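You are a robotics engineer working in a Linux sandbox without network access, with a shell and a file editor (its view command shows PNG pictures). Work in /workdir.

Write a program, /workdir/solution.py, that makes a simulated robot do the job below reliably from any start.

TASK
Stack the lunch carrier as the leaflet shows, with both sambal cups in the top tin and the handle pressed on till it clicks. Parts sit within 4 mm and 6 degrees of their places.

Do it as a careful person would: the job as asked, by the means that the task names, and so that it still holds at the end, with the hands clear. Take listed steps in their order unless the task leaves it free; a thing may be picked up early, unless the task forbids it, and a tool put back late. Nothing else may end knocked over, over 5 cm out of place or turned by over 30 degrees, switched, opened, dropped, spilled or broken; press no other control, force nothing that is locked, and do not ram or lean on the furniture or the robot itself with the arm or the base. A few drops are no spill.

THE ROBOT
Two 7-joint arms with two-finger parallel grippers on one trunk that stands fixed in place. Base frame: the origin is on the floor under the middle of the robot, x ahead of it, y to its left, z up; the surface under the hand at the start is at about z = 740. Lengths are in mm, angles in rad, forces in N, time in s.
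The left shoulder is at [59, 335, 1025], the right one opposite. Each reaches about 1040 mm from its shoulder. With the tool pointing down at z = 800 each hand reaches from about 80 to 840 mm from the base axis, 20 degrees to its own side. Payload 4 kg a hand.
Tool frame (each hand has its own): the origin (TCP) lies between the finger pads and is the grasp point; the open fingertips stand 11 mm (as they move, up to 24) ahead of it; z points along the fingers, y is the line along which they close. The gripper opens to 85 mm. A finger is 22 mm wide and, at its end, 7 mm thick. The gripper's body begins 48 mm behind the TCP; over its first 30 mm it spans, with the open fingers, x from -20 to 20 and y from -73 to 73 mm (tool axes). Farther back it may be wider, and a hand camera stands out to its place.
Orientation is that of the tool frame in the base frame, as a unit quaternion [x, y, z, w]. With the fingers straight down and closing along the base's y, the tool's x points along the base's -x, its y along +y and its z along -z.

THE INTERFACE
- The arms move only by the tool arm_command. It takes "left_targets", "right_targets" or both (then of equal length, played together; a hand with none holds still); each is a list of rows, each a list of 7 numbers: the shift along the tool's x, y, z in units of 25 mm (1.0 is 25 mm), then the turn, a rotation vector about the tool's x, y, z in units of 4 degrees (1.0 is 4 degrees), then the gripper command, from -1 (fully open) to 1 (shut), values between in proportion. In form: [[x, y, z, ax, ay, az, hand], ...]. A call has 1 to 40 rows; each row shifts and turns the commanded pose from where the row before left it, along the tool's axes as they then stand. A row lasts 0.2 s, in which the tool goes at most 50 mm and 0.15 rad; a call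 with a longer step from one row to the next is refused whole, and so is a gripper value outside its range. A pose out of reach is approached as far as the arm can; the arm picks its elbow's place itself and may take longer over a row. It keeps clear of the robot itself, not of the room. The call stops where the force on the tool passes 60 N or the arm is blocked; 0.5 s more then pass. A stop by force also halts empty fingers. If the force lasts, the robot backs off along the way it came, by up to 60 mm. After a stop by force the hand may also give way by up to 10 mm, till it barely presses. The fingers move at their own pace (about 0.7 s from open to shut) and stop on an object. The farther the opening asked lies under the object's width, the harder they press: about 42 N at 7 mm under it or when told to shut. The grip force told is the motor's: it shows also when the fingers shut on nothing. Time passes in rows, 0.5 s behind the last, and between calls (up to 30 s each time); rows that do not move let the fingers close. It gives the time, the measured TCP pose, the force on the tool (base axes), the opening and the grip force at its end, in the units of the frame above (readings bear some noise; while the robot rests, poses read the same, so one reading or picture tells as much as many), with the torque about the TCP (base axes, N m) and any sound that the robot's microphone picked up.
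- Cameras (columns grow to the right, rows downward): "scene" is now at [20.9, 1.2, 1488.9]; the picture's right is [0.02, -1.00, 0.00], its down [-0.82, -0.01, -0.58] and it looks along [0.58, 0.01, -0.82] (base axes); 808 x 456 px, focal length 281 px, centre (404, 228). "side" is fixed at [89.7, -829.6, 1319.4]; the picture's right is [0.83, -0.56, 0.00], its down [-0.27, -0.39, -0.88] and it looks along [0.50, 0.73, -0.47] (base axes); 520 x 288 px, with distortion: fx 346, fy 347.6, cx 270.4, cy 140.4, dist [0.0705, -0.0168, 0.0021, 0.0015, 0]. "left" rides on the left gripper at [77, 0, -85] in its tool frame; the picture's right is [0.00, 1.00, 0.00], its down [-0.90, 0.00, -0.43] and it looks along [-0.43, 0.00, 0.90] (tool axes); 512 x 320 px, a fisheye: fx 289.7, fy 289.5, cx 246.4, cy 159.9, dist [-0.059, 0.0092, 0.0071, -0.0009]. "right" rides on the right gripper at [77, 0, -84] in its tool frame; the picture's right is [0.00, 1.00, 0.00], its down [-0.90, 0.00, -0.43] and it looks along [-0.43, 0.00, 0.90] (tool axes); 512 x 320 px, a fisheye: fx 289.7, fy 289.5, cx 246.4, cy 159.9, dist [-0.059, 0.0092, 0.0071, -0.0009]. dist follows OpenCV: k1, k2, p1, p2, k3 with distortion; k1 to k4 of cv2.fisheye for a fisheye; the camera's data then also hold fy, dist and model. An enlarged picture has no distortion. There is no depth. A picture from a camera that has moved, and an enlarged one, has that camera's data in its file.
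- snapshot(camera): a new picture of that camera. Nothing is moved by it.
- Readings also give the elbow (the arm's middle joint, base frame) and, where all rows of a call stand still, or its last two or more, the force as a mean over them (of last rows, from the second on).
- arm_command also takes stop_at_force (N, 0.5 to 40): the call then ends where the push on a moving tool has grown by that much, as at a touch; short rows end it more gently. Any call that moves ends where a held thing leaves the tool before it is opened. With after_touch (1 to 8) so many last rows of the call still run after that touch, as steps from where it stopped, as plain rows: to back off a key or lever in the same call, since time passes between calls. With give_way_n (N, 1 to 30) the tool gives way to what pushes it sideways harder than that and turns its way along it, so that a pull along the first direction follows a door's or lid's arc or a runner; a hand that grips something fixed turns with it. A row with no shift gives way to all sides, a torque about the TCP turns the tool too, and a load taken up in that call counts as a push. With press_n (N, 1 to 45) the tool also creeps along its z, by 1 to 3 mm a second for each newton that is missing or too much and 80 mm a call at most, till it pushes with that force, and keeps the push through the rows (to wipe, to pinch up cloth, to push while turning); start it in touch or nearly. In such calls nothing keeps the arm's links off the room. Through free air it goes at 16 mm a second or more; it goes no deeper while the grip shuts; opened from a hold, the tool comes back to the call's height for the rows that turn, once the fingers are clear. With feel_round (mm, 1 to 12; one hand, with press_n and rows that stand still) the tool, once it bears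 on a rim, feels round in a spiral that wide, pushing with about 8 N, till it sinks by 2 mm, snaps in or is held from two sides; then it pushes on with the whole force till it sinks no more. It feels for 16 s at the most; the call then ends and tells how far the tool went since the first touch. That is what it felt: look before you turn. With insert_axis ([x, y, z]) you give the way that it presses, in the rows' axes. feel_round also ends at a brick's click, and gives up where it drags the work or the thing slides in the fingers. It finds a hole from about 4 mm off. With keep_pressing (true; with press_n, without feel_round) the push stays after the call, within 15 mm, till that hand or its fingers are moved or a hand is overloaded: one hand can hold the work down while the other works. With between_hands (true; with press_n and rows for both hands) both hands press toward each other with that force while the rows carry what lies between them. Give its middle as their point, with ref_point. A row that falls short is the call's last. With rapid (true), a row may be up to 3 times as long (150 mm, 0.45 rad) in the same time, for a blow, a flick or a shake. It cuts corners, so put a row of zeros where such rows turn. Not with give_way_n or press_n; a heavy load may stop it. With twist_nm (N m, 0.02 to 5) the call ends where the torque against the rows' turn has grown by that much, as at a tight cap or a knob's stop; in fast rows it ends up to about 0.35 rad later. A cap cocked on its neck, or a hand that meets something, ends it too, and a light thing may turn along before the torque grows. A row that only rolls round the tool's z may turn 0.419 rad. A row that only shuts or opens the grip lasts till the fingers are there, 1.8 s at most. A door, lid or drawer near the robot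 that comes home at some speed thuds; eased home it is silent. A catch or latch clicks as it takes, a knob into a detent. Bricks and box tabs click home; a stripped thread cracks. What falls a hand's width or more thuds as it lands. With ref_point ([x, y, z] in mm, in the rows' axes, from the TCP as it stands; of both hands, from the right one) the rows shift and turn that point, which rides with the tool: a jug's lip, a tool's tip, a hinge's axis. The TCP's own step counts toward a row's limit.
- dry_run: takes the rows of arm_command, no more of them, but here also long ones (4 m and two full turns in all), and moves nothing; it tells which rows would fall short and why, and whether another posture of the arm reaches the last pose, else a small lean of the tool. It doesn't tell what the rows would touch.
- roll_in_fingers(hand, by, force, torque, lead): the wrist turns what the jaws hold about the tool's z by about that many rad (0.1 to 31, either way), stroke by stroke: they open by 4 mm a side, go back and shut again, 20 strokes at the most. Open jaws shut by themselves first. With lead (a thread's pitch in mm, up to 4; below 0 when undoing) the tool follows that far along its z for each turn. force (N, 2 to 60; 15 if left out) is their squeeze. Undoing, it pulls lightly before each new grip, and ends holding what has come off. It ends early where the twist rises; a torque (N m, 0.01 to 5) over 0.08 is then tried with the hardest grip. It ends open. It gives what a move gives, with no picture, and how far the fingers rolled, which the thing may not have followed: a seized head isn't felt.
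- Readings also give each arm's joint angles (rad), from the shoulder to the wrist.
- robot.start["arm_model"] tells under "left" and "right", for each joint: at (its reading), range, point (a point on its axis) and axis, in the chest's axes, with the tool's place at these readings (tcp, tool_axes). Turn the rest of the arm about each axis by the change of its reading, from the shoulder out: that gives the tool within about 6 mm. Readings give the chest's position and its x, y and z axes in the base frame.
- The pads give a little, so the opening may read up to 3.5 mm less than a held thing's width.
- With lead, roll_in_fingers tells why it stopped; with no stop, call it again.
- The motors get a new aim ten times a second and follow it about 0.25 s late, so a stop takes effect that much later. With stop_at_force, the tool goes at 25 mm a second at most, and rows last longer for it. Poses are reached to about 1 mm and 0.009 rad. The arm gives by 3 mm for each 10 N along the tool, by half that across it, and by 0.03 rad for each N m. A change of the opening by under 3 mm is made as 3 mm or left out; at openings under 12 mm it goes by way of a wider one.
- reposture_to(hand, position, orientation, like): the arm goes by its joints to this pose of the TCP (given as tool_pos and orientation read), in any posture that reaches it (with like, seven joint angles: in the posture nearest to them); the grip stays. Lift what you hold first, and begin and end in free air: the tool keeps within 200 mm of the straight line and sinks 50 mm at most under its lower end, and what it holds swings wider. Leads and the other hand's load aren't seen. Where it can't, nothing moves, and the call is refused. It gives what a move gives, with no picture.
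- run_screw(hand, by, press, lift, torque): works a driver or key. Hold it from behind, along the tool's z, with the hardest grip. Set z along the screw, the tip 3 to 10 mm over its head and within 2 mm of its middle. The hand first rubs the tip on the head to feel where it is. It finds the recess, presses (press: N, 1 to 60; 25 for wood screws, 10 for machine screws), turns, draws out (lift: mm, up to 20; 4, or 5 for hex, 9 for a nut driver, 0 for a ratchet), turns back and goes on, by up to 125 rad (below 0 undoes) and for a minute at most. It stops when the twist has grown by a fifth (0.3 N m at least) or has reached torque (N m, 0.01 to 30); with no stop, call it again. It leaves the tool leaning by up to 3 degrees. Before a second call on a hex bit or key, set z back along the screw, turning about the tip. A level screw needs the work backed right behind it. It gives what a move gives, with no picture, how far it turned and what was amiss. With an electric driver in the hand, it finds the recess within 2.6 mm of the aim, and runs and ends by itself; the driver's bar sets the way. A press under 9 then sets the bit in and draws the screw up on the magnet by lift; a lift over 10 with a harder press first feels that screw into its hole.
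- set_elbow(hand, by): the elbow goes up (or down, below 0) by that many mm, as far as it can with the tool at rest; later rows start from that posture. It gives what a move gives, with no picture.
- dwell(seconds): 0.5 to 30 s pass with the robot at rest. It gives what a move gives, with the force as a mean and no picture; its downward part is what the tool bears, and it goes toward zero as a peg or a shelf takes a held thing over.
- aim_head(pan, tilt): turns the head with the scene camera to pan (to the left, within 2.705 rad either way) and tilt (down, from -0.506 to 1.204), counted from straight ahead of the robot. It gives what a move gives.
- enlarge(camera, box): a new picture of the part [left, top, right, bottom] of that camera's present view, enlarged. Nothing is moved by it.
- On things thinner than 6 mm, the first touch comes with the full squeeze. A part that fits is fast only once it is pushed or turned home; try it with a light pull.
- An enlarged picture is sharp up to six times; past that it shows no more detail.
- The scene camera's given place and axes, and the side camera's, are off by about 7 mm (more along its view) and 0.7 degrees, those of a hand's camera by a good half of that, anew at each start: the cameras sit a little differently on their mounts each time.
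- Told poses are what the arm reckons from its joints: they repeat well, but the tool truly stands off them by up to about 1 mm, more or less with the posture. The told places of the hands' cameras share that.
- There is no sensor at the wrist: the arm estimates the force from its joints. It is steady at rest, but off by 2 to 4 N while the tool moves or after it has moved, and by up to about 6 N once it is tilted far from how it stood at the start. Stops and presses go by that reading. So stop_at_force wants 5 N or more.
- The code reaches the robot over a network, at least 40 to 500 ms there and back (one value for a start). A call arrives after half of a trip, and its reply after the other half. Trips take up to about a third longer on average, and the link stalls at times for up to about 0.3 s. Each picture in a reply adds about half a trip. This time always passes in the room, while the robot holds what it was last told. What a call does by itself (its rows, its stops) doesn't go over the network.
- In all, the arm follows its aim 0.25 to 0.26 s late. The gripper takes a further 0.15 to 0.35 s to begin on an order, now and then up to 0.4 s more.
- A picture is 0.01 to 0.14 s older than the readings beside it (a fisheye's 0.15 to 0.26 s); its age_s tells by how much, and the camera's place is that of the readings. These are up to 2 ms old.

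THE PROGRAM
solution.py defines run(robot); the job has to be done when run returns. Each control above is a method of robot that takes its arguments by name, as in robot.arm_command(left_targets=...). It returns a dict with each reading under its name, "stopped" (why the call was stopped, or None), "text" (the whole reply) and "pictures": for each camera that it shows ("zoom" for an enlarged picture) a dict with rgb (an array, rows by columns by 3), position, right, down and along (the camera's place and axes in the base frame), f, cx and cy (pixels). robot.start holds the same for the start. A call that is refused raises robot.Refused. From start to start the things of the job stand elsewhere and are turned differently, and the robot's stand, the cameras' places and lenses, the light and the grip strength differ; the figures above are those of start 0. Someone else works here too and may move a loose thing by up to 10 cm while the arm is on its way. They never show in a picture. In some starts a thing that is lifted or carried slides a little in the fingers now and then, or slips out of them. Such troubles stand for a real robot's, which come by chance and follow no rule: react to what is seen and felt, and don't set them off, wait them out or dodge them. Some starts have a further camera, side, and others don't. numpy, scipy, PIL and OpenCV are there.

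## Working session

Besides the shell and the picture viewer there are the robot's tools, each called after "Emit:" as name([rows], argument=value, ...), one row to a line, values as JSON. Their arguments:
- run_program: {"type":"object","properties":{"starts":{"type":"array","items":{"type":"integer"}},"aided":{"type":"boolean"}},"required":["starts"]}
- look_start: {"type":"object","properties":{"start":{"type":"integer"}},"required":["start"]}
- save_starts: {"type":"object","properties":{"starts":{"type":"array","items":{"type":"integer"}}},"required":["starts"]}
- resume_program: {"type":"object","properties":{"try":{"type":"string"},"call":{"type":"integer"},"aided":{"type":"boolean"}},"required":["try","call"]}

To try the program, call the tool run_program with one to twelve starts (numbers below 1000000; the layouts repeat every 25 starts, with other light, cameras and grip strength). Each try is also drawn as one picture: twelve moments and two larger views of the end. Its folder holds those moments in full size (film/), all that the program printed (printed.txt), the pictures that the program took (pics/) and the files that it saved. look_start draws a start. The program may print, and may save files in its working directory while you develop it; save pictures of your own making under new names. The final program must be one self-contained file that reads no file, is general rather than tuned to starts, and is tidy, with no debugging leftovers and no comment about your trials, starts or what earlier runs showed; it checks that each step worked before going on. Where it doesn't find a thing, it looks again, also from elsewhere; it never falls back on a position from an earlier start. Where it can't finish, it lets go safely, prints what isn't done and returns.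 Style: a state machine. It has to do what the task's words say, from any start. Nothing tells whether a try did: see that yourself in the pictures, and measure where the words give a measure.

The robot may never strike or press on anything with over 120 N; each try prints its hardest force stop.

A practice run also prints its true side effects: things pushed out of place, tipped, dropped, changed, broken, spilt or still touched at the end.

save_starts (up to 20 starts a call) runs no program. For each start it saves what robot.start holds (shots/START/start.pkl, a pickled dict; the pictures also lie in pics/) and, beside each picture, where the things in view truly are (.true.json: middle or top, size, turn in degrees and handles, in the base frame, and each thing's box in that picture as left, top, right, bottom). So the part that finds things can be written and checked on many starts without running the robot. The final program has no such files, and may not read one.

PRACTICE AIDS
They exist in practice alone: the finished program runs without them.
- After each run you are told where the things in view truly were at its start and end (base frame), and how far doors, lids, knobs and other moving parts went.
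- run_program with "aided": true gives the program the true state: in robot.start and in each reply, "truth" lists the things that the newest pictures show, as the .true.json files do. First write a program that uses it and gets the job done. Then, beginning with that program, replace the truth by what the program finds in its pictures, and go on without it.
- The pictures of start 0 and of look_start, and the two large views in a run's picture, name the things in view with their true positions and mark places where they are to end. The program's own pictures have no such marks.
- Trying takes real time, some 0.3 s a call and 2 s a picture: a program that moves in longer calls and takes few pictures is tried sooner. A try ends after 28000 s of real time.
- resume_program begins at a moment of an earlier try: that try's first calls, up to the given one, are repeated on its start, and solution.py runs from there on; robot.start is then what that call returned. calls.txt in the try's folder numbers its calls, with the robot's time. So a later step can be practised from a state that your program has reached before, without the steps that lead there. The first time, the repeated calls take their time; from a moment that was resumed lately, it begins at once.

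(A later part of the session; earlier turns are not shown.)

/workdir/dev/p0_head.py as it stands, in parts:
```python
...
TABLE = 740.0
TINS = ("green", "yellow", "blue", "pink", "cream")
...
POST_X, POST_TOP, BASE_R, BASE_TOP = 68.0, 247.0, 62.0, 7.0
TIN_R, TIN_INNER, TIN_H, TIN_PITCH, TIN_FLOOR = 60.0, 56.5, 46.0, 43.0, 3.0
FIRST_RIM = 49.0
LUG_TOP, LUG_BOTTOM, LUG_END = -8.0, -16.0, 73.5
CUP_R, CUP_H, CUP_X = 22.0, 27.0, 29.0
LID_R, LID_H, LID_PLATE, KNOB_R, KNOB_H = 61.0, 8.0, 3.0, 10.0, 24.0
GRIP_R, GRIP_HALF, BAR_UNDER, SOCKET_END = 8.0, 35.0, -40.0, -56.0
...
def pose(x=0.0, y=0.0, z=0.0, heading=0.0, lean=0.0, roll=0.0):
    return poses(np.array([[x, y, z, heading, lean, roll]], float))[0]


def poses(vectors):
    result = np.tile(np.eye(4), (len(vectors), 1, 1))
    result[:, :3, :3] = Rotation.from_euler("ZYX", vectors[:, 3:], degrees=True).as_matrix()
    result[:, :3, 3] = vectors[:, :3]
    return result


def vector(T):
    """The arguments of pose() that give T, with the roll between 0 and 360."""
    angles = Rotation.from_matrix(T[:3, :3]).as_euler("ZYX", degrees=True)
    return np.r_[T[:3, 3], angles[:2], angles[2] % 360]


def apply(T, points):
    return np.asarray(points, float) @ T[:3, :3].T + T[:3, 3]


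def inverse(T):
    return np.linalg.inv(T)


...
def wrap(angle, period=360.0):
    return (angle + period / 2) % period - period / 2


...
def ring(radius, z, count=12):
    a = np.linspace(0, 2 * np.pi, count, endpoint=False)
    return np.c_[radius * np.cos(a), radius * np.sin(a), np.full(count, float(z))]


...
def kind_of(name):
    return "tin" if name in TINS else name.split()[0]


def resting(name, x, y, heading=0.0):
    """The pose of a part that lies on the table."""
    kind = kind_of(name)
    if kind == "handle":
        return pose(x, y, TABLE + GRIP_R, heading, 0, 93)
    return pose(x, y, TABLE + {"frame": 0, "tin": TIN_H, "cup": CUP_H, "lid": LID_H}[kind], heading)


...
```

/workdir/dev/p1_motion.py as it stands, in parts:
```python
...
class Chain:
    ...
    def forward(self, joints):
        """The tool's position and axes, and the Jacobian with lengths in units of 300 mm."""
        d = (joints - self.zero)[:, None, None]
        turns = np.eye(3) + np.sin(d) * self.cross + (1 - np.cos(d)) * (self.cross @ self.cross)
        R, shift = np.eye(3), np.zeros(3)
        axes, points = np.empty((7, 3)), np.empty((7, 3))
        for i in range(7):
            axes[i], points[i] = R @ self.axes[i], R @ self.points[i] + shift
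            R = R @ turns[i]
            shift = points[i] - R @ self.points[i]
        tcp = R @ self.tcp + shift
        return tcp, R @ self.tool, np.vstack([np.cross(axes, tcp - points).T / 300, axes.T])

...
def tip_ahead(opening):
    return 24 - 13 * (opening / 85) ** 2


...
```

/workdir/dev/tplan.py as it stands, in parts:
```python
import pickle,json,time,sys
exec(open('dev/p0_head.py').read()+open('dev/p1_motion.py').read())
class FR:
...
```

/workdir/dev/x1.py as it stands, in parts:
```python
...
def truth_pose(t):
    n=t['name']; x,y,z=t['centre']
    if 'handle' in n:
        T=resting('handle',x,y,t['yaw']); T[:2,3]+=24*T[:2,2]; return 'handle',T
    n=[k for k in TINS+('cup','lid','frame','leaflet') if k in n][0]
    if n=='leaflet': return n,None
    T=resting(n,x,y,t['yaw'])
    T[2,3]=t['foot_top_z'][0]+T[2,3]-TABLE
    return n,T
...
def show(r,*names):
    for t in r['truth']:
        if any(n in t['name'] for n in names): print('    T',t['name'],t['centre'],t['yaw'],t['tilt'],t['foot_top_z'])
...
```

```bash
cd /workdir; sed -e 's/stopped in row.*got/STOP/' -e 's/lunch //; s/carrier //' runs/009_start21/printed.txt | grep -v -e want -e exp -e "hover " -e lifted| head -120 | cut -c1-130 | sed -n '1,16p;58,112p'
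```

```text
green right 0.01385764466774674 8.1
    T green tin [649.0, -101.0, 763.0] 81.0 0 [740.0, 786.0]
   at pick False [590.7, -94.5, 792.3, 84.0, 0.1, 179.8] F [1.2 0.2 0.9] w 26.4 0.1 None []
   shut [590.6, -94.5, 792.3, 83.9, 0.1, 179.8] F [1.1 0.2 0.8] w 4.1 30.5 None []
    T green tin [649.0, -101.0, 802.0] 81.0 1 [777.0, 826.0]
   hover2 [405.1, -0.9, 1027.2, 91.1, -0.2, 179.8] F [ 0.3 -0.4 -3.5] w 4.1 30.8 None []
    T frame [463.0, 0.0, 863.0] 88.0 0 [740.0, 987.0]
    T green tin [463.0, 1.0, 998.0] 89.0 1 [974.0, 1021.0]
   threaded False [405.2, -0.6, 990.3, 91.0, -0.1, 180.1] F [ 0.3 -0.4 -3.1] w 4.1 30.7 None []
    T frame [463.0, -1.0, 863.0] 88.0 0 [740.0, 987.0]
    T green tin [463.0, 1.0, 960.0] 88.0 1 [936.0, 984.0]
   seated True [405.2, -0.6, 796.5, 91.0, -0.1, 179.9] F [-0.1  0.2 -0.9] w 4.1 31.3 STOP []
    T frame [463.0, 0.0, 863.0] 88.0 0 [740.0, 987.0]
    T green tin [464.0, 1.0, 767.0] 88.0 0 [744.0, 790.0]
yellow left 0.0981949418892531 53.6
    T yellow tin [444.0, 402.0, 763.0] 131.0 0 [740.0, 786.0]
    T cream tin [431.0, 192.0, 763.0] -146.0 0 [740.0, 786.0]
   at pick False [418.9, 249.3, 791.9, 12.2, -0.2, 180.3] F [ 0.8 -0.6  0.2] w 26.0 0.2 None []
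   shut [418.8, 249.3, 792.3, 11.6, -0.1, 180.2] F [ 0.4 -1.1  0.9] w 3.6 30.5 None []
    T cream tin [431.0, 192.0, 803.0] -145.0 0 [780.0, 826.0]
   hover2 [410.5, 26.2, 1027.3, 64.3, 0.1, 180.1] F [ 0.7 -1.  -1.5] w 3.6 30.1 None []
    T frame [463.0, 1.0, 863.0] 86.0 0 [740.0, 987.0]
    T cream tin [463.0, 1.0, 998.0] -93.0 0 [974.0, 1021.0]
   threaded False [411.1, 26.9, 990.8, 63.9, -0.1, 179.9] F [-0.2 -1.   0.7] w 3.6 30.5 None []
    T frame [463.0, 1.0, 863.0] 86.0 0 [740.0, 987.0]
    T cream tin [463.0, 1.0, 961.0] -93.0 0 [938.0, 985.0]
   seated False [411.2, 26.6, 964.2, 63.9, -0.1, 179.8] F [ 0.2 -0.1  5.1] w 3.6 30.0 None []
    T frame [463.0, 1.0, 863.0] 86.0 0 [740.0, 987.0]
    T cream tin [463.0, 1.0, 935.0] -93.0 0 [912.0, 958.0]
cup 1 right 0.011560883568804015 206.3
    T sambal cup [614.0, -347.0, 753.0] 96.0 0 [740.0, 767.0]
    T sambal cup [615.0, -439.0, 753.0] 100.0 0 [740.0, 767.0]
   at pick False [614.9, -347.6, 775.2, 96.2, 0.4, 180.1] F [-0.1 -0.7  0.4] w 70.0 0.1 None []
   shut [614.8, -347.6, 775.5, 96.2, 0.4, 180.1] F [-0.1 -0.7  0.9] w 42.8 6.6 None []
    T sambal cup [614.0, -347.0, 794.0] 96.0 0 [780.0, 808.0]
    T sambal cup [615.0, -439.0, 753.0] 100.0 0 [740.0, 767.0]
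   hover2 [465.5, 29.1, 1009.3, 86.1, 0.2, 180.2] F [ 0.7  0.7 -0.3] w 42.8 6.7 None []
    T frame [463.0, 1.0, 863.0] 86.0 0 [740.0, 987.0]
    T sambal cup [466.0, 29.0, 988.0] 86.0 0 [974.0, 1001.0]
    T sambal cup [615.0, -439.0, 753.0] 100.0 0 [740.0, 767.0]
   seated True [465.2, 30.0, 954.1, 86.0, 0.2, 179.7] F [ 1.3 -0.1  0.1] w 42.8 6.5 STOP []
    T frame [463.0, 1.0, 863.0] 86.0 0 [740.0, 987.0]
    T sambal cup [466.0, 31.0, 932.0] 85.0 0 [919.0, 946.0]
    T sambal cup [615.0, -439.0, 753.0] 100.0 0 [740.0, 767.0]
cup 2 right 0.023271335353641974 232.8
    T sambal cup [466.0, 31.0, 932.0] 85.0 0 [919.0, 946.0]
    T sambal cup [615.0, -439.0, 753.0] 100.0 0 [740.0, 767.0]
   at pick False [614.8, -439.5, 775.1, 100.0, -0.1, 180.2] F [1.  1.5 0.1] w 70.0 0.1 None []
   shut [615.1, -439.6, 775.8, 100.0, -0.1, 180.2] F [0.8 1.6 0.9] w 42.8 6.5 None []
    T sambal cup [466.0, 31.0, 932.0] 85.0 0 [919.0, 946.0]
    T sambal cup [615.0, -438.0, 794.0] 100.0 0 [780.0, 808.0]
   hover2 [461.4, -28.6, 1010.0, 86.2, -0.2, 180.1] F [-0.6 -1.5  0. ] w 42.8 6.5 None []
    T frame [463.0, 1.0, 863.0] 86.0 0 [740.0, 987.0]
    T sambal cup [466.0, 31.0, 932.0] 85.0 0 [919.0, 946.0]
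    T sambal cup [462.0, -28.0, 988.0] 86.0 0 [974.0, 1001.0]
   seated True [461.4, -28.6, 954.4, 85.9, 0.2, 180.1] F [1.  0.9 0.1] w 42.8 6.4 STOP []
    T frame [463.0, 1.0, 863.0] 86.0 0 [740.0, 987.0]
    T sambal cup [466.0, 31.0, 932.0] 85.0 0 [919.0, 946.0]
    T sambal cup [462.0, -28.0, 932.0] 86.0 0 [919.0, 946.0]
lid right 0.2832587696119129 261.2
    T lid [439.0, -465.0, 756.0] -84.0 0 [740.0, 772.0]
   at pick False [438.6, -464.8, 778.4, -83.9, -0.2, 179.9] F [-0.1  1.  -0.1] w 55.3 0.1 None []
   shut [438.7, -465.2, 778.4, -83.8, -0.0, 180.3] F [0.3 1.  0. ] w 21.9 34.1 None []
    T lid [439.0, -464.0, 795.0] -84.0 1 [779.0, 812.0]
   hover2 [463.2, 0.9, 1037.5, 86.2, -0.0, 179.8] F [ 0.   0.3 -0.9] w 21.9 33.2 None []
    T frame [463.0, 1.0, 863.0] 86.0 0 [740.0, 987.0]
    T lid [463.0, 0.0, 1015.0] 86.0 0 [998.0, 1031.0]
   seated False [463.1, 0.8, 990.5, 85.9, 0.1, 180.1] F [-0.3 -1.1  4.1] w 21.9 33.3 None []
    T frame [463.0, 1.0, 863.0] 86.0 0 [740.0, 987.0]
    T lid [463.0, 0.0, 968.0] 86.0 0 [952.0, 984.0]
handle left 1.0163914020909235 297.8
```

```bash
cd /workdir; cat > dev/showlog.py <<'E'
import pickle,sys,re,cv2,numpy as np
L=pickle.load(open(sys.argv[1]+'/log.pkl','rb')); pat=sys.argv[2]; cols=int(sys.argv[3]); sz=int(sys.argv[4])
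ims=[]
for e in L:
    if re.search(pat,e['tag']):
        im=cv2.resize(e['pic']['rgb'][...,::-1],(sz,sz),interpolation=cv2.INTER_AREA).copy(); cv2.putText(im,e['tag'],(3,14),0,0.5,(0,255,255)); ims.append(im)
while len(ims)%cols: ims.append(0*ims[0])
cv2.imwrite('view/a.png',np.vstack([np.hstack(ims[i:i+cols]) for i in range(0,len(ims),cols)]))
E
python3 dev/showlog.py runs/009_start21 '^(green|cream|handle)' 6 300
```

```text
(no output)
```

View /workdir/view/a.png

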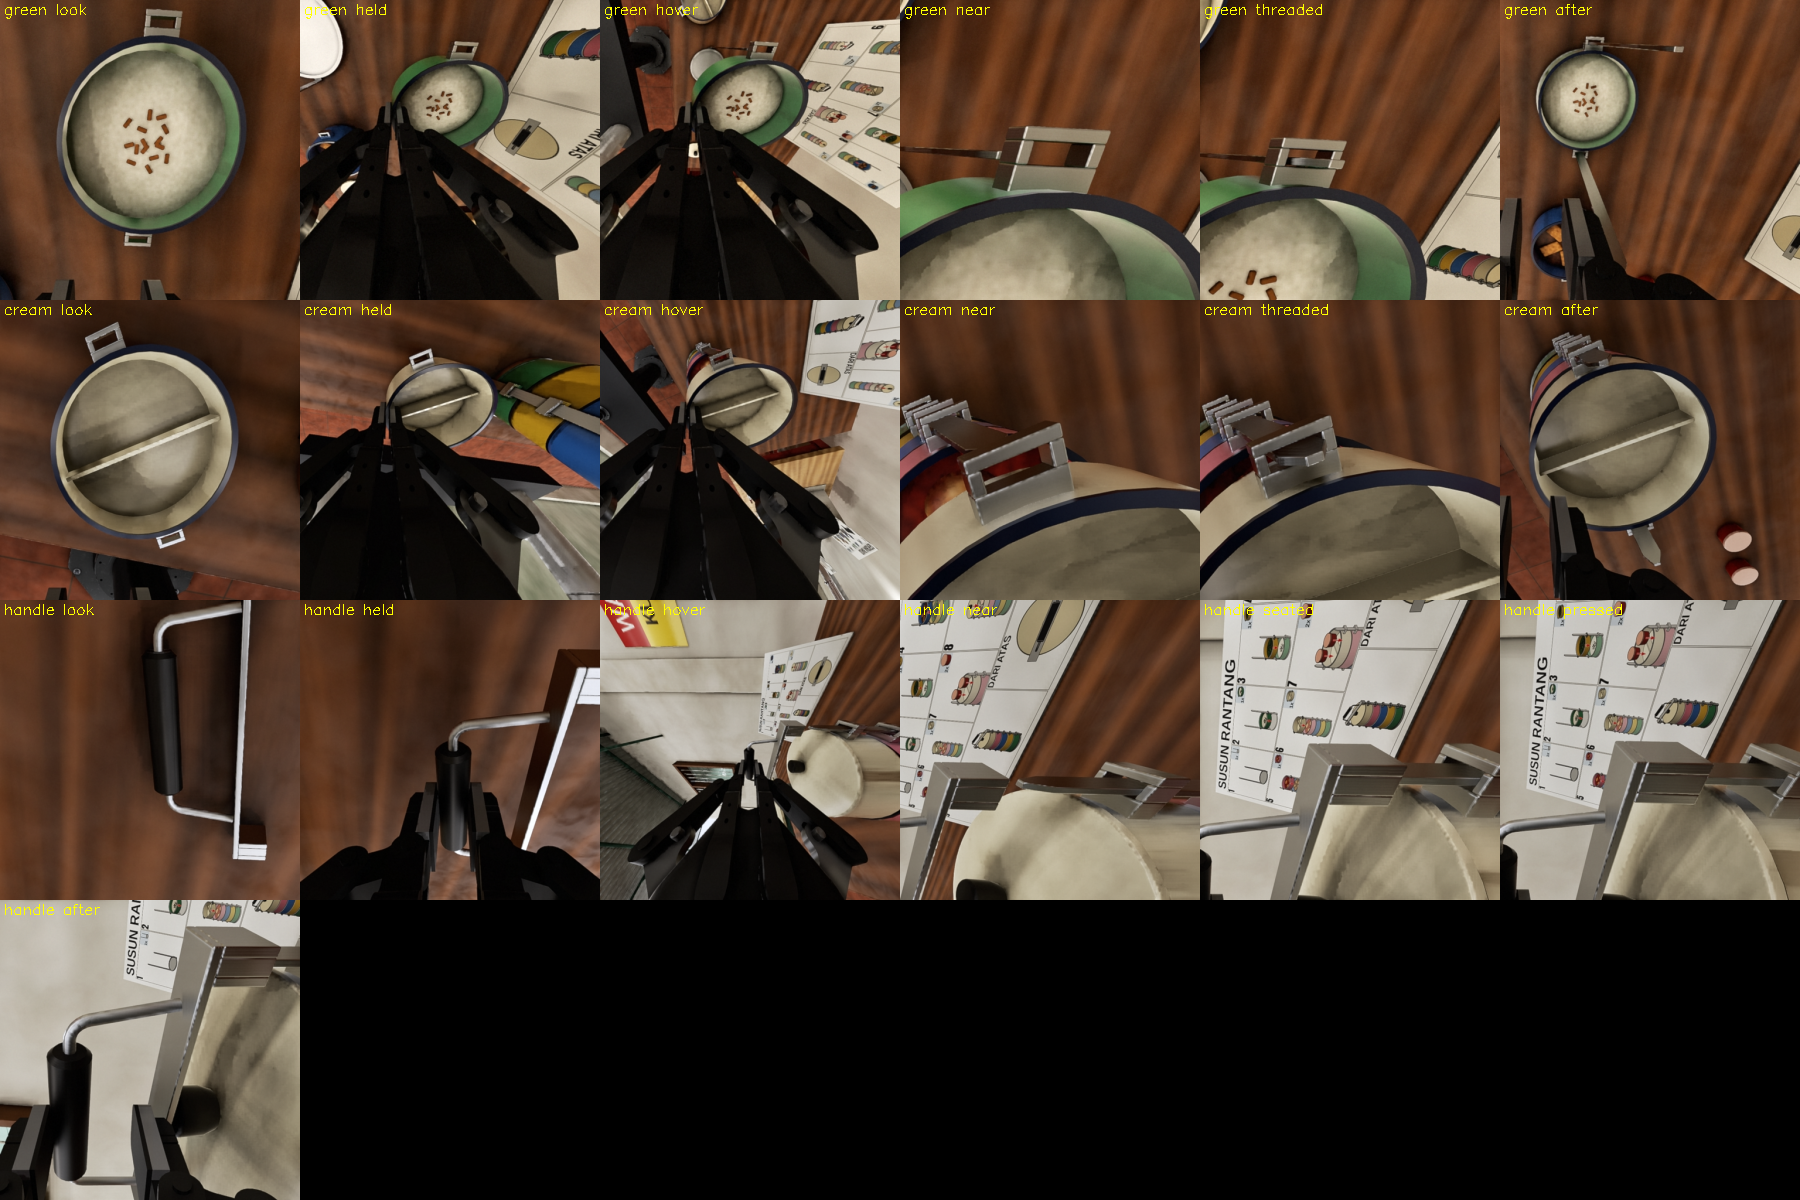

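```bash
cd /workdir
python3 dev/showlog.py runs/009_start21 '^(yellow near|blue near|pink near|blue look|pink after|yellow after)' 3 512
```

```text
(no output)
```

View /workdir/view/a.png

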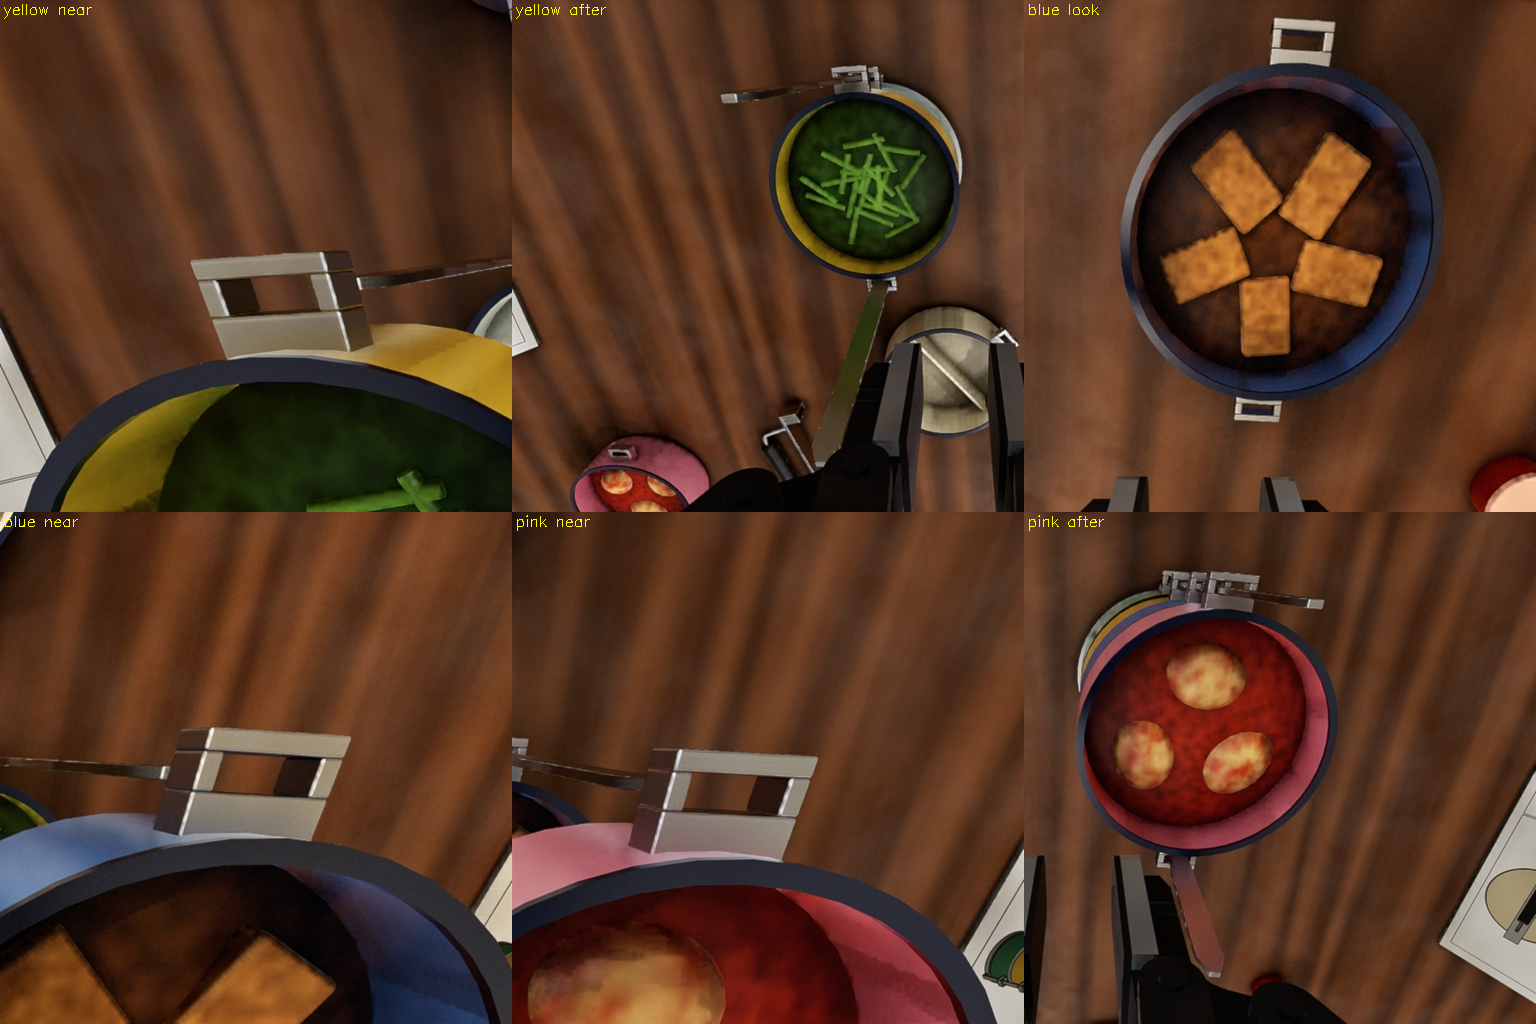

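```bash
cd /workdir; python3 - <<'E'
s=open('dev/p0_head.py').read()
s=s.replace("60.0, 56.5, 46.0, 43.0, 3.0\nFIRST_RIM = 49.0","60.0, 56.5, 46.0, 42.0, 7.0\nFIRST_RIM = 50.0")
s=s.replace("61.0, 8.0, 3.0, 10.0, 24.0","61.0, 8.0, 2.0, 11.0, 24.0")
open('dev/p0_head.py','w').write(s)
E
cat > dev/p2_vision.py <<'E'


# ---------------------------------------------------------------- shapes of the parts
# An edge set has one row for each point on an edge: its position, then the edge's direction.

def circle(radius, z, count):
    points = ring(radius, z, count)
    return np.c_[points, -points[:, 1] / radius, points[:, 0] / radius, np.zeros(count)]


def polyline(points, step):
    rows = []
    for a, b in itertools.pairwise(np.array(points, float)):
        length = np.linalg.norm(b - a)
        count = max(1, round(length / step))
        t = (np.arange(count)[:, None] + 0.5) / count
        rows.append(np.c_[a + t * (b - a), np.tile((b - a) / length, (count, 1))])
    return np.vstack(rows)


def rectangle(x0, x1, y, z, step):
    return polyline([(x0, -y, z), (x1, -y, z), (x1, y, z), (x0, y, z), (x0, -y, z)], step)


def block(x0, x1, y, z0, z1, step):
    return np.vstack([rectangle(x0, x1, y, z0, step), rectangle(x0, x1, y, z1, step),
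                      *(polyline([(*p, z0), (*p, z1)], step) for p in itertools.product((x0, x1), (-y, y)))])


def rod(a, b, radius, eye, step):
    """The two outlines of a round rod as seen from the eye."""
    a, b = np.array(a, float), np.array(b, float)
    aside = np.cross(b - a, eye - a)
    aside *= radius / np.linalg.norm(aside)
    return np.vstack([polyline([a + s, b + s], step) for s in (aside, -aside)])


def both_ends(edges):
    return np.vstack([edges, edges * (-1, 1, 1, -1, 1, 1)])


def edges_of(shape, eye):
    if shape == "rim":
        return np.vstack([circle(TIN_R, 0, 72), circle(TIN_INNER, 0, 72)])
    if shape == "lugs":
        outside = [(TIN_R + 1, -10), (LUG_END, -10), (LUG_END, 10), (TIN_R + 1, 10)]
        return both_ends(np.vstack([polyline([(*p, LUG_TOP) for p in outside], 2),
                                    polyline([(*p, LUG_BOTTOM) for p in outside], 5),
                                    rectangle(POST_X - 2.7, POST_X + 2.7, 7.2, LUG_TOP, 2)]))
    if shape == "base":
        return np.vstack([circle(BASE_R, BASE_TOP, 72), circle(BASE_R - 5, BASE_TOP, 48)])
    if shape == "posts":
        return both_ends(np.vstack([polyline([(POST_X + x, y, 10), (POST_X + x, y, POST_TOP - 9)], 7)
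                                    for x, y in itertools.product((-1.5, 1.5), (-6, 6))]))
    if shape == "tips":
        tapers = [polyline([(POST_X + x, 2 * y, POST_TOP), (POST_X + x, 6 * y, POST_TOP - 9),
                            (POST_X + x, 6 * y, POST_TOP - 30)], 2)
                  for x, y in itertools.product((-1.5, 1.5), (-1, 1))]
        return both_ends(np.vstack([rectangle(POST_X - 1.5, POST_X + 1.5, 2, POST_TOP, 0.6), *tapers]))
    if shape == "cup":
        return np.vstack([circle(CUP_R, -0.5, 48), circle(CUP_R, -4, 32), circle(CUP_R - 2, -CUP_H, 20),
                          rod((0, 0, -5), (0, 0, -CUP_H), CUP_R - 1.5, eye, 4)])
    if shape == "lid":
        return np.vstack([circle(LID_R, -0.5, 96), circle(KNOB_R, KNOB_H - 1, 20),
                          rod((0, 0, 3), (0, 0, KNOB_H - 2), KNOB_R, eye, 4)])
    wires = [rod((s * 45, 0, -9), (s * 49.5, 0, BAR_UNDER + 5), 2, eye, 4) for s in (1, -1)]
    return np.vstack([block(-LUG_END, LUG_END, 10, BAR_UNDER, BAR_UNDER + 3, 5), *wires,
                      both_ends(block(LUG_END - 11, LUG_END, 10, SOCKET_END, BAR_UNDER, 2.5)),
                      rod((3 - GRIP_HALF, 0, 0), (GRIP_HALF - 3, 0, 0), GRIP_R, eye, 3)])


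SHAPES = {"tin": ("rim", "lugs"), "frame": ("base", "posts", "tips"), "cup": ("cup",), "lid": ("lid",),
          "handle": ("handle",)}


def inside(kind, points):
    """Which points lie inside a part or, where kind is an opening in mm, inside the gripper."""
    x, y, z = np.abs(points[..., 0]), np.abs(points[..., 1]), points[..., 2]
    r = np.hypot(x, y)

    def within(value, low, high):
        return (value > low + 0.2) & (value < high - 0.2)

    if kind == "tin":
        slot = (np.abs(x - POST_X) < 2.9) & (y < 7.4)
        return (within(z, -TIN_H, 0) & (r < TIN_R - 0.5) & ((r > TIN_INNER + 0.3) | (z < -22))
                | within(z, LUG_BOTTOM, LUG_TOP) & within(x, TIN_INNER, LUG_END) & (y < 9.8) & ~slot)
    if kind == "frame":
        half = np.minimum(6, 2 + (POST_TOP - z) * 4 / 9)
        return within(x, POST_X - 1.5, POST_X + 1.5) & (y < half - 0.2) & within(z, 0, POST_TOP)
    if kind == "cup":
        return within(z, -CUP_H, -0.5) & (r < np.where(z > -4, CUP_R - 0.3, CUP_R - 2.3))
    if kind == "lid":
        return within(z, -LID_H, -0.5) & (r < LID_R - 0.3) | within(z, -1, KNOB_H - 1) & (r < KNOB_R - 0.4)
    if kind == "handle":
        bottom = np.where(x > LUG_END - 10.8, SOCKET_END, BAR_UNDER)
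        return ((x < LUG_END - 0.2) & (y < 9.8) & within(z, bottom, BAR_UNDER + 3)
                | (x < GRIP_HALF) & (np.hypot(y, z) < GRIP_R - 0.5))
    back = tip_ahead(kind) - z
    return ((x < 13) & within(back, -2, 40) & within(y, kind / 2 - 1.5, kind / 2 + 16)
            | (x < 22) & within(back, 33, 130) & (y < np.minimum(75, kind / 2 + back - 12)))


# ---------------------------------------------------------------- pictures

def camera_pose(picture):
    T = np.eye(4)
    T[:3] = np.c_[picture["right"], picture["down"], picture["along"], picture["position"]]
    return T


class View:
    """An undistorted picture, its edges, and the solids that may hide things in it."""

    def __init__(self, picture, correction=np.eye(4), solids=()):
        self.told = camera_pose(picture)
        self.camera = self.told @ correction
        self.solids = list(solids)
        self.focal, self.centre = picture["f"], np.array([picture["cx"], picture["cy"]]) - 0.5
        self.colour = cv2.GaussianBlur(np.log(picture["rgb"].astype(np.float32) + 15), (0, 0), 0.9)
        self.size = np.array(self.colour.shape[1::-1])
        slope = (cv2.Sobel(self.colour, cv2.CV_32F, 1, 0) + 1j * cv2.Sobel(self.colour, cv2.CV_32F, 0, 1)) / 8
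        # Squaring doubles the angle, so an edge counts whichever of its sides is the brighter.
        doubled = (slope ** 2).mean(axis=2)
        self.strong = max(0.045, 3.5 * np.sqrt(np.median(np.abs(doubled))))
        self.edges = {0: (doubled / (np.abs(doubled) + self.strong ** 2)).astype(np.complex64)}

    def project(self, points, camera=None):
        camera = self.camera if camera is None else camera
        local = (points - camera[:3, 3]) @ camera[:3, :3]
        return local[..., :2] / np.maximum(local[..., 2:], 1) * self.focal + self.centre

    def shows(self, pixels, border=3):
        return np.all((pixels >= border) & (pixels < self.size - border - 1), axis=-1)

    def scale(self, point):
        """Pixels to the mm at a point."""
        return self.focal / max(30.0, (point - self.camera[:3, 3]) @ self.camera[:3, 2])

    def visible(self, points, solids):
        ray = self.camera[:3, 3] - points
        length = np.linalg.norm(ray, axis=1, keepdims=True)
        steps = np.minimum(np.r_[np.arange(0.6, 20, 0.8), np.arange(20, 330, 2.5)], length - 15)
        marched = points[:, None] + steps[..., None] * (ray / length)[:, None]
        seen = self.shows(self.project(points))
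        for kind, T in self.solids + solids:
            seen &= ~inside(kind, apply(inverse(T), marched)).any(axis=1)
        return seen

    def blurred(self, pixels):
        level = max(0, round(2 * np.log2(max(pixels, 0.1) / 0.7)))
        if level not in self.edges:
            pair = cv2.GaussianBlur(self.edges[0].view(np.float32).reshape(*self.size[::-1], 2), (0, 0),
                                    0.7 * 2 ** (level / 2))
            self.edges[level] = pair.view(np.complex64)[..., 0] * np.float32(2 ** (level / 4))
        return self.edges[level]

    def score(self, candidates, edges, blur):
        """For each candidate pose, how well the edge set lies on the picture's edges."""
        local = (inverse(self.camera) @ candidates).astype(np.float32)
        edges = edges.astype(np.float32)
        at = local[:, :3, :3] @ edges[:, :3].T + local[:, :3, 3:]
        along = local[:, :3, :3] @ edges[:, 3:].T
        depth = np.maximum(at[:, 2], 1)
        u, v = at[:, 0] / depth, at[:, 1] / depth
        normal = (along[:, 1] - v * along[:, 2]) - 1j * (along[:, 0] - u * along[:, 2])
        u = np.rint(u * self.focal + self.centre[0]).astype(int)
        v = np.rint(v * self.focal + self.centre[1]).astype(int)
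        shown = (u >= 0) & (u < self.size[0]) & (v >= 0) & (v < self.size[1])
        field = self.blurred(blur * self.focal / float(np.median(depth[:, 0])))[v * shown, u * shown]
        return ((field * np.conj(normal) ** 2).real / (np.abs(normal) ** 2 + 1e-6) * shown).sum(axis=1)

    def match(self, T, edges, reach):
        """For each edge point, the picture's edge next to it: its place, normal and strength."""
        points = apply(T, edges[:, :3])
        pixels = self.project(points)
        along = self.project(points + edges[:, 3:] @ T[:3, :3].T) - pixels
        along /= np.linalg.norm(along, axis=1, keepdims=True) + 1e-9
        normal = along[:, ::-1] * (-1, 1)
        half = max(2.0, reach * self.scale(points.mean(axis=0)))
        offsets = np.arange(-np.ceil(half) - 1.5, np.ceil(half) + 1.6, 0.5)
        grid = (pixels[:, None, None] + offsets[:, None, None] * normal[:, None, None]
                + np.array([-1.5, 0, 1.5])[:, None] * along[:, None, None])
        profile = np.stack([map_coordinates(self.colour[..., c], [grid[..., 1], grid[..., 0]], order=1,
                                            mode="nearest").mean(axis=2) for c in range(3)])
        slope = np.sqrt(((profile[..., 2:] - profile[..., :-2]) ** 2).mean(axis=0))
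        before, middle, after, offsets = slope[:, :-2], slope[:, 1:-1], slope[:, 2:], offsets[2:-2]
        strength = middle ** 2 / (middle ** 2 + self.strong ** 2) * (middle >= before) * (middle > after)
        pick = np.arange(len(edges)), np.argmax(strength * np.exp(-(offsets / half) ** 2), axis=1)
        finer = (after - before)[pick] / np.maximum((2 * middle - before - after)[pick], 1e-6) / 4
        shift = offsets[pick[1]] + np.clip(finer, -0.25, 0.25)
        return pixels + shift[:, None] * normal, normal, strength[pick]

    def paint(self, points):
        """The median log colour at those of the points that the picture shows."""
        pixels = self.project(points)
        pixels = np.rint(pixels[self.shows(pixels)]).astype(int)
        return np.median(self.colour[pixels[:, 1], pixels[:, 0]], axis=0) if len(pixels) else np.full(3, np.nan)


Fit = namedtuple("Fit", "pose support matches")


def sightings(views, kind, T, shapes=None):
    """For each view, the edges of a part that it should show."""
    result = []
    for view in views:
        eye = apply(inverse(T), view.camera[:3, 3])
        edges = np.vstack([edges_of(shape, eye) if isinstance(shape, str) else shape
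                           for shape in shapes or SHAPES[kind]])
        edges = edges[view.visible(apply(T, edges[:, :3]), [(kind, T)])]
        if len(edges) >= 8:
            result.append((view, edges))
    return result


def search(seen, T, spread, count=2500):
    """The pose near T that fits best, by ever finer random trials; spread is as for pose()."""
    random = np.random.default_rng(0)
    spread = np.array(spread, float)
    size = max(np.linalg.norm(edges[:, :3], axis=1).mean() for _, edges in seen)
    blur = max(spread[:3].max(), np.radians(spread[3:].max()) * min(size, 70)) / 6
    trials = np.vstack([np.zeros(6), random.uniform(-1, 1, (count, 6)) * spread])
    jitter = spread / 4
    while True:
        score = sum(view.score(T @ poses(trials), edges[::1 + len(edges) // 300], blur) for view, edges in seen)
        best = trials[np.argsort(-score)[:30]]
        if blur < 0.3:
            return T @ pose(*best[0])
        trials = np.vstack([best, np.repeat(best, 20, axis=0) + random.normal(size=(600, 6)) * jitter])
        trials = np.clip(trials, -1.3 * spread, 1.3 * spread)
        blur, jitter = blur * 0.65, jitter * 0.6


def misfit(matches, T, correction=None):
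    """The weighted distances, in pixels, of the model's edges from those matched to them."""
    return np.concatenate([
        ((view.project(apply(T, points), None if correction is None else view.told @ correction) - found)
         * normal).sum(axis=1) * strength for view, points, found, normal, strength in matches])


def polish(seen, T, spread):
    """Settles the pose on the nearest edges; support is the share of edge points that found one."""
    free = np.array(spread) > 0
    slack = np.array(spread, float)[free]

    def moved(x):
        step = np.zeros(6)
        step[free] = x
        return T @ pose(*step)

    x = np.zeros(free.sum())
    for reach in (1.0, 0.7, 0.5):
        matches = [(view, edges[:, :3], *view.match(moved(x), edges, reach)) for view, edges in seen]
        x = least_squares(lambda x: np.r_[misfit(matches, moved(x)), 2 * x / slack], x,
                          loss="cauchy", f_scale=0.8, max_nfev=8).x
    strength = np.concatenate([match[4] for match in matches])
    close = np.abs(misfit(matches, moved(x))) < strength * np.concatenate(
        [np.full(len(edges), max(1.2, 0.4 * view.scale(apply(T, edges[0, :3])))) for view, edges in seen])
    return Fit(moved(x), float(np.mean(close & (strength > 0.3))), matches)


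def fit(views, kind, T, spread, shapes=None, count=2500):
    """Finds a part within spread of T."""
    seen = sightings(views, kind, T, shapes)
    if seen:
        T = search(seen, T, spread, count)
        seen = sightings(views, kind, T, shapes)
    return polish(seen, T, spread) if seen else Fit(T, 0.0, [])
E
cat > dev/tv.py <<'E'
import pickle,json,time,sys,re
exec(open('dev/p0_head.py').read()+open('dev/p1_motion.py').read()+open('dev/p2_vision.py').read())
np.set_printoptions(suppress=True,linewidth=160)
def truth_pose(t):
    n=t['name']; x,y,z=t['centre']
    if 'handle' in n:
        if t['tilt']>45: T=resting('handle',x,y,t['yaw']); T[2,3]=z-1.2
        else: T=pose(x,y,z,t['yaw'])
        T[:2,3]+=24*T[:2,2]
        if t['tilt']<=45: T[2,3]+=24
        return 'handle',T
    n=[k for k in TINS+('cup','lid','frame','leaflet') if k in n][0]
    if n=='leaflet': return n,None
    T=resting(n,x,y,t['yaw']); T[2,3]+=(t['foot_top_z'][0]+t['foot_top_z'][1])/2-TABLE-{'frame':123.5,'cup':13.5,'lid':16}.get(n,23)
    return n,T
def draw(view,rgb,fits,tag='',s=1):
    im=cv2.resize(rgb[...,::-1],None,fx=s,fy=s,interpolation=cv2.INTER_CUBIC).copy()
    for f in fits:
        for v,pts,found,nrm,st in f.matches:
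            if v is not view: continue
            uv=v.project(apply(f.pose,pts)); d=np.abs(((uv-found)*nrm).sum(1))
            for p,k,e in zip(uv,st,d): cv2.circle(im,tuple(np.rint(((p+0.5)*s-0.5)*16).astype(int)),14,(0,255,0) if k>0.3 and e<1.5 else (0,0,255),-1,shift=4)
    cv2.putText(im,tag,(3,14),0,0.5,(0,255,255)); return im
def grid(ims,cols,out='view/a.png'):
    H=max(i.shape[0] for i in ims);W=max(i.shape[1] for i in ims)
    ims=[np.pad(i,((0,H-i.shape[0]),(0,W-i.shape[1]),(0,0))) for i in ims]
    while len(ims)%cols: ims.append(0*ims[0])
    cv2.imwrite(out,np.vstack([np.hstack(ims[i:i+cols]) for i in range(0,len(ims),cols)]))
def near_truth(e,n,P):
    c=[truth_pose(t) for t in e['truth']]; c=[T for k,T in c if k==n.split()[0]]
    return min(c,key=lambda T:np.linalg.norm(T[:3,3]-P))
E
cat > dev/tv1.py <<'E'
exec(open('dev/tv.py').read())
L=pickle.load(open('runs/009_start21/log.pkl','rb')); ims={}
for e in L:
    n,what=e['tag'].rsplit(' ',1); k=kind_of(n)
    if what not in('look','near','hover','after'): continue
    v=View(e['pic'],solids=[(e['width'],e['tool'])]); T=near_truth(e,n,e['tool'][:3,3]); t0=time.time()
    sp=[8,8,5,8 if k in('tin','handle') else 0,3,3]
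    f=fit([v],k,T,sp); fs=[f]
    out=f"{e['tag']:13} {e['side'][0]} f{v.focal:5.0f} g{v.strong:.3f} sup {f.support:.2f} d_tool {(e['tool'][:3,:3].T@(f.pose[:3,3]-T[:3,3])).round(1)} ang {wrap(vector(inverse(T)@f.pose)[3:]).round(1)}"
    if what!='look' and k in('tin','handle'):
        v.solids.append((k,f.pose)); F=near_truth(e,'frame',T[:3,3])
        g=fit([v],'frame',F,[8,8,3,2,0,0],('tips','posts') if n!='green' or what=='after' else None); fs.append(g)
        out+=f" | {g.support:.2f} {(e['tool'][:3,:3].T@(g.pose[:3,3]-F[:3,3])).round(1)} {wrap(vector(inverse(F)@g.pose)[3]).round(1)}"
    print(out,f'{time.time()-t0:.1f}s'); ims[e['tag']]=draw(v,e['pic']['rgb'],fs,e['tag'])
grid([ims[k] for k in ('cream look','cream near','blue near','cup 1 look','lid look','handle near')],3)
E
python3 dev/tv1.py
```

```text
green look    r f  514 g0.045 sup 0.59 d_tool [ 0.7  3.5 -4.2] ang [ 0.2 -1.4 -2.3] 0.1s
green hover   r f  166 g0.075 sup 0.89 d_tool [ 4.1  4.2 -6.4] ang [-0.1 -1.  -1.1] | 0.70 [3.1 2.8 0.5] -0.8 0.1s
green near    r f  599 g0.045 sup 0.96 d_tool [  4.5   2.9 -10. ] ang [-0.7  1.1  0.2] | 0.83 [ 2.3 21.1 30.1] -0.1 0.1s
green after   r f  464 g0.058 sup 0.94 d_tool [  2.    3.4 -10.4] ang [ 0.4 -0.2  0.2] | 0.79 [3.3 5.4 2.4] -1.9 0.2s
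yellow look   l f  514 g0.045 sup 0.98 d_tool [-0.4  1.1 -5. ] ang [ 0.1  0.  -0.8] 0.1s
yellow hover  l f  280 g0.062 sup 0.88 d_tool [ 0.9 -0.8 -3.6] ang [-0.1  0.3  0.1] | 0.50 [-9.9  3.  -3.5] 0.9 0.1s
yellow near   l f  590 g0.045 sup 0.95 d_tool [ 1.1 -0.7 -4.8] ang [-0.1 -0.3  0.6] | 0.89 [ 1.3  5.8 -2.7] 2.8 0.1s
yellow after  l f  464 g0.060 sup 0.89 d_tool [ 0.  -0.2 -4.6] ang [-0.4  0.1  0.4] | 0.44 [-8.6 -0.3  3.6] -2.5 0.1s
blue look     r f  514 g0.045 sup 0.98 d_tool [ 3.5  3.5 -8.3] ang [-0.1 -0.4  1.3] 0.1s
blue hover    r f  166 g0.077 sup 0.89 d_tool [ 4.6  3.6 -5.9] ang [0.2 0.9 1. ] | 0.65 [-8.9  5.3  3.7] -4.3 0.1s
blue near     r f  581 g0.045 sup 0.96 d_tool [ 4.9  2.5 -9. ] ang [-0.5 -1.4 -0.4] | 0.80 [ 2.1 19.5 32.6] -1.4 0.1s
blue after    r f  454 g0.063 sup 0.92 d_tool [ 2.7  3.3 -8.7] ang [-0.4 -0.5 -0.6] | 0.35 [-8.4 -2.   6.3] -2.8 0.1s
pink look     l f  514 g0.045 sup 0.99 d_tool [-1.  -2.5 -5.8] ang [-0.4 -0.2 -1.1] 0.1s
pink hover    l f  168 g0.054 sup 0.93 d_tool [-0.8 -1.9 -3.5] ang [ 0.7 -0.6 -0.5] | 0.59 [ -7.4 -12.    2.7] 0.2 0.1s
pink near     l f  614 g0.045 sup 0.99 d_tool [-0.6 -2.5 -5.6] ang [0.4 0.6 0.4] | 0.90 [-3.6 15.8 32.3] 0.1 0.1s
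pink after    l f  468 g0.058 sup 0.95 d_tool [-0.7 -2.3 -5.9] ang [ 0.2 -0.2 -0.2] | 0.51 [ -8.7 -18.7   3.9] -6.4 0.1s
cream look    l f  520 g0.045 sup 0.94 d_tool [-2.  -0.6 -5.5] ang [ 0.1 -0.1  1. ] 0.1s
cream hover   l f  168 g0.053 sup 0.86 d_tool [-1.3 -1.8 -3.9] ang [-0.   0.7  0.7] | 0.58 [ 3.   8.7 -1.4] -2.3 0.1s
cream near    l f  750 g0.045 sup 0.99 d_tool [-1.1 -2.2 -6.5] ang [ 0.  -0.8  0.3] | 0.47 [ 1.9 10.7 -2.4] -2.6 0.1s
cream after   l f  462 g0.048 sup 0.83 d_tool [-1.1 -1.6 -5.4] ang [-0.6 -0.   0.1] | 0.42 [0.9 4.7 1.7] -4.5 0.1s
cup 1 look    r f 1049 g0.045 sup 1.00 d_tool [ 3.7  2.9 -7.1] ang [ 0.   2.7 -0.7] 0.1s
cup 1 hover   r f  594 g0.047 sup 0.85 d_tool [ 2.1  2.4 -2.9] ang [-0.   2.1 -0.8] 0.0s
cup 1 after   r f  481 g0.060 sup 0.79 d_tool [ 2.3  3.2 -6. ] ang [ 0.  -0.4 -0.1] 0.0s
cup 2 look    r f 1044 g0.045 sup 1.00 d_tool [ 3.7  3.1 -7.1] ang [-0.   2.3 -0.6] 0.1s
cup 2 hover   r f  438 g0.050 sup 0.75 d_tool [ 2.9  2.4 -3.9] ang [-0.   5.8 -0.3] 0.0s
cup 2 after   r f  385 g0.061 sup 0.85 d_tool [ 3.2  2.8 -6.8] ang [-0.   2.1 -1.4] 0.0s
lid look      r f  516 g0.045 sup 0.93 d_tool [ 4.3  2.7 -8.9] ang [ 0.   0.6 -0.3] 0.1s
lid hover     r f  330 g0.056 sup 0.98 d_tool [ 4.5  3.3 -9.6] ang [-0.   1.7 -0.6] 0.0s
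lid after     r f  512 g0.045 sup 0.86 d_tool [ 3.6  3.4 -8.7] ang [ 0.   1.3 -0.2] 0.0s
handle look   l f  673 g0.045 sup 0.92 d_tool [ 2.7  0.8 -5.6] ang [ 2.  -0.3  2.1] 0.1s
handle hover  l f  119 g0.049 sup 0.85 d_tool [ 0.5 -1.8 -4.2] ang [0.4 0.5 2.2] | 0.58 [-0.4  3.8  0.6] -0.0 0.1s
handle near   l f  351 g0.045 sup 0.82 d_tool [ 0.1 -1.8 -6.1] ang [0.2 0.7 0.1] | 0.88 [-1.3 14.1 16.9] -2.7 0.1s
handle after  l f  522 g0.045 sup 0.58 d_tool [ 1.5 -2.7 -3.3] ang [-0.4 -1.8 -5.2] | 0.91 [-8.7  3.8 10. ] -1.5 0.1s
```

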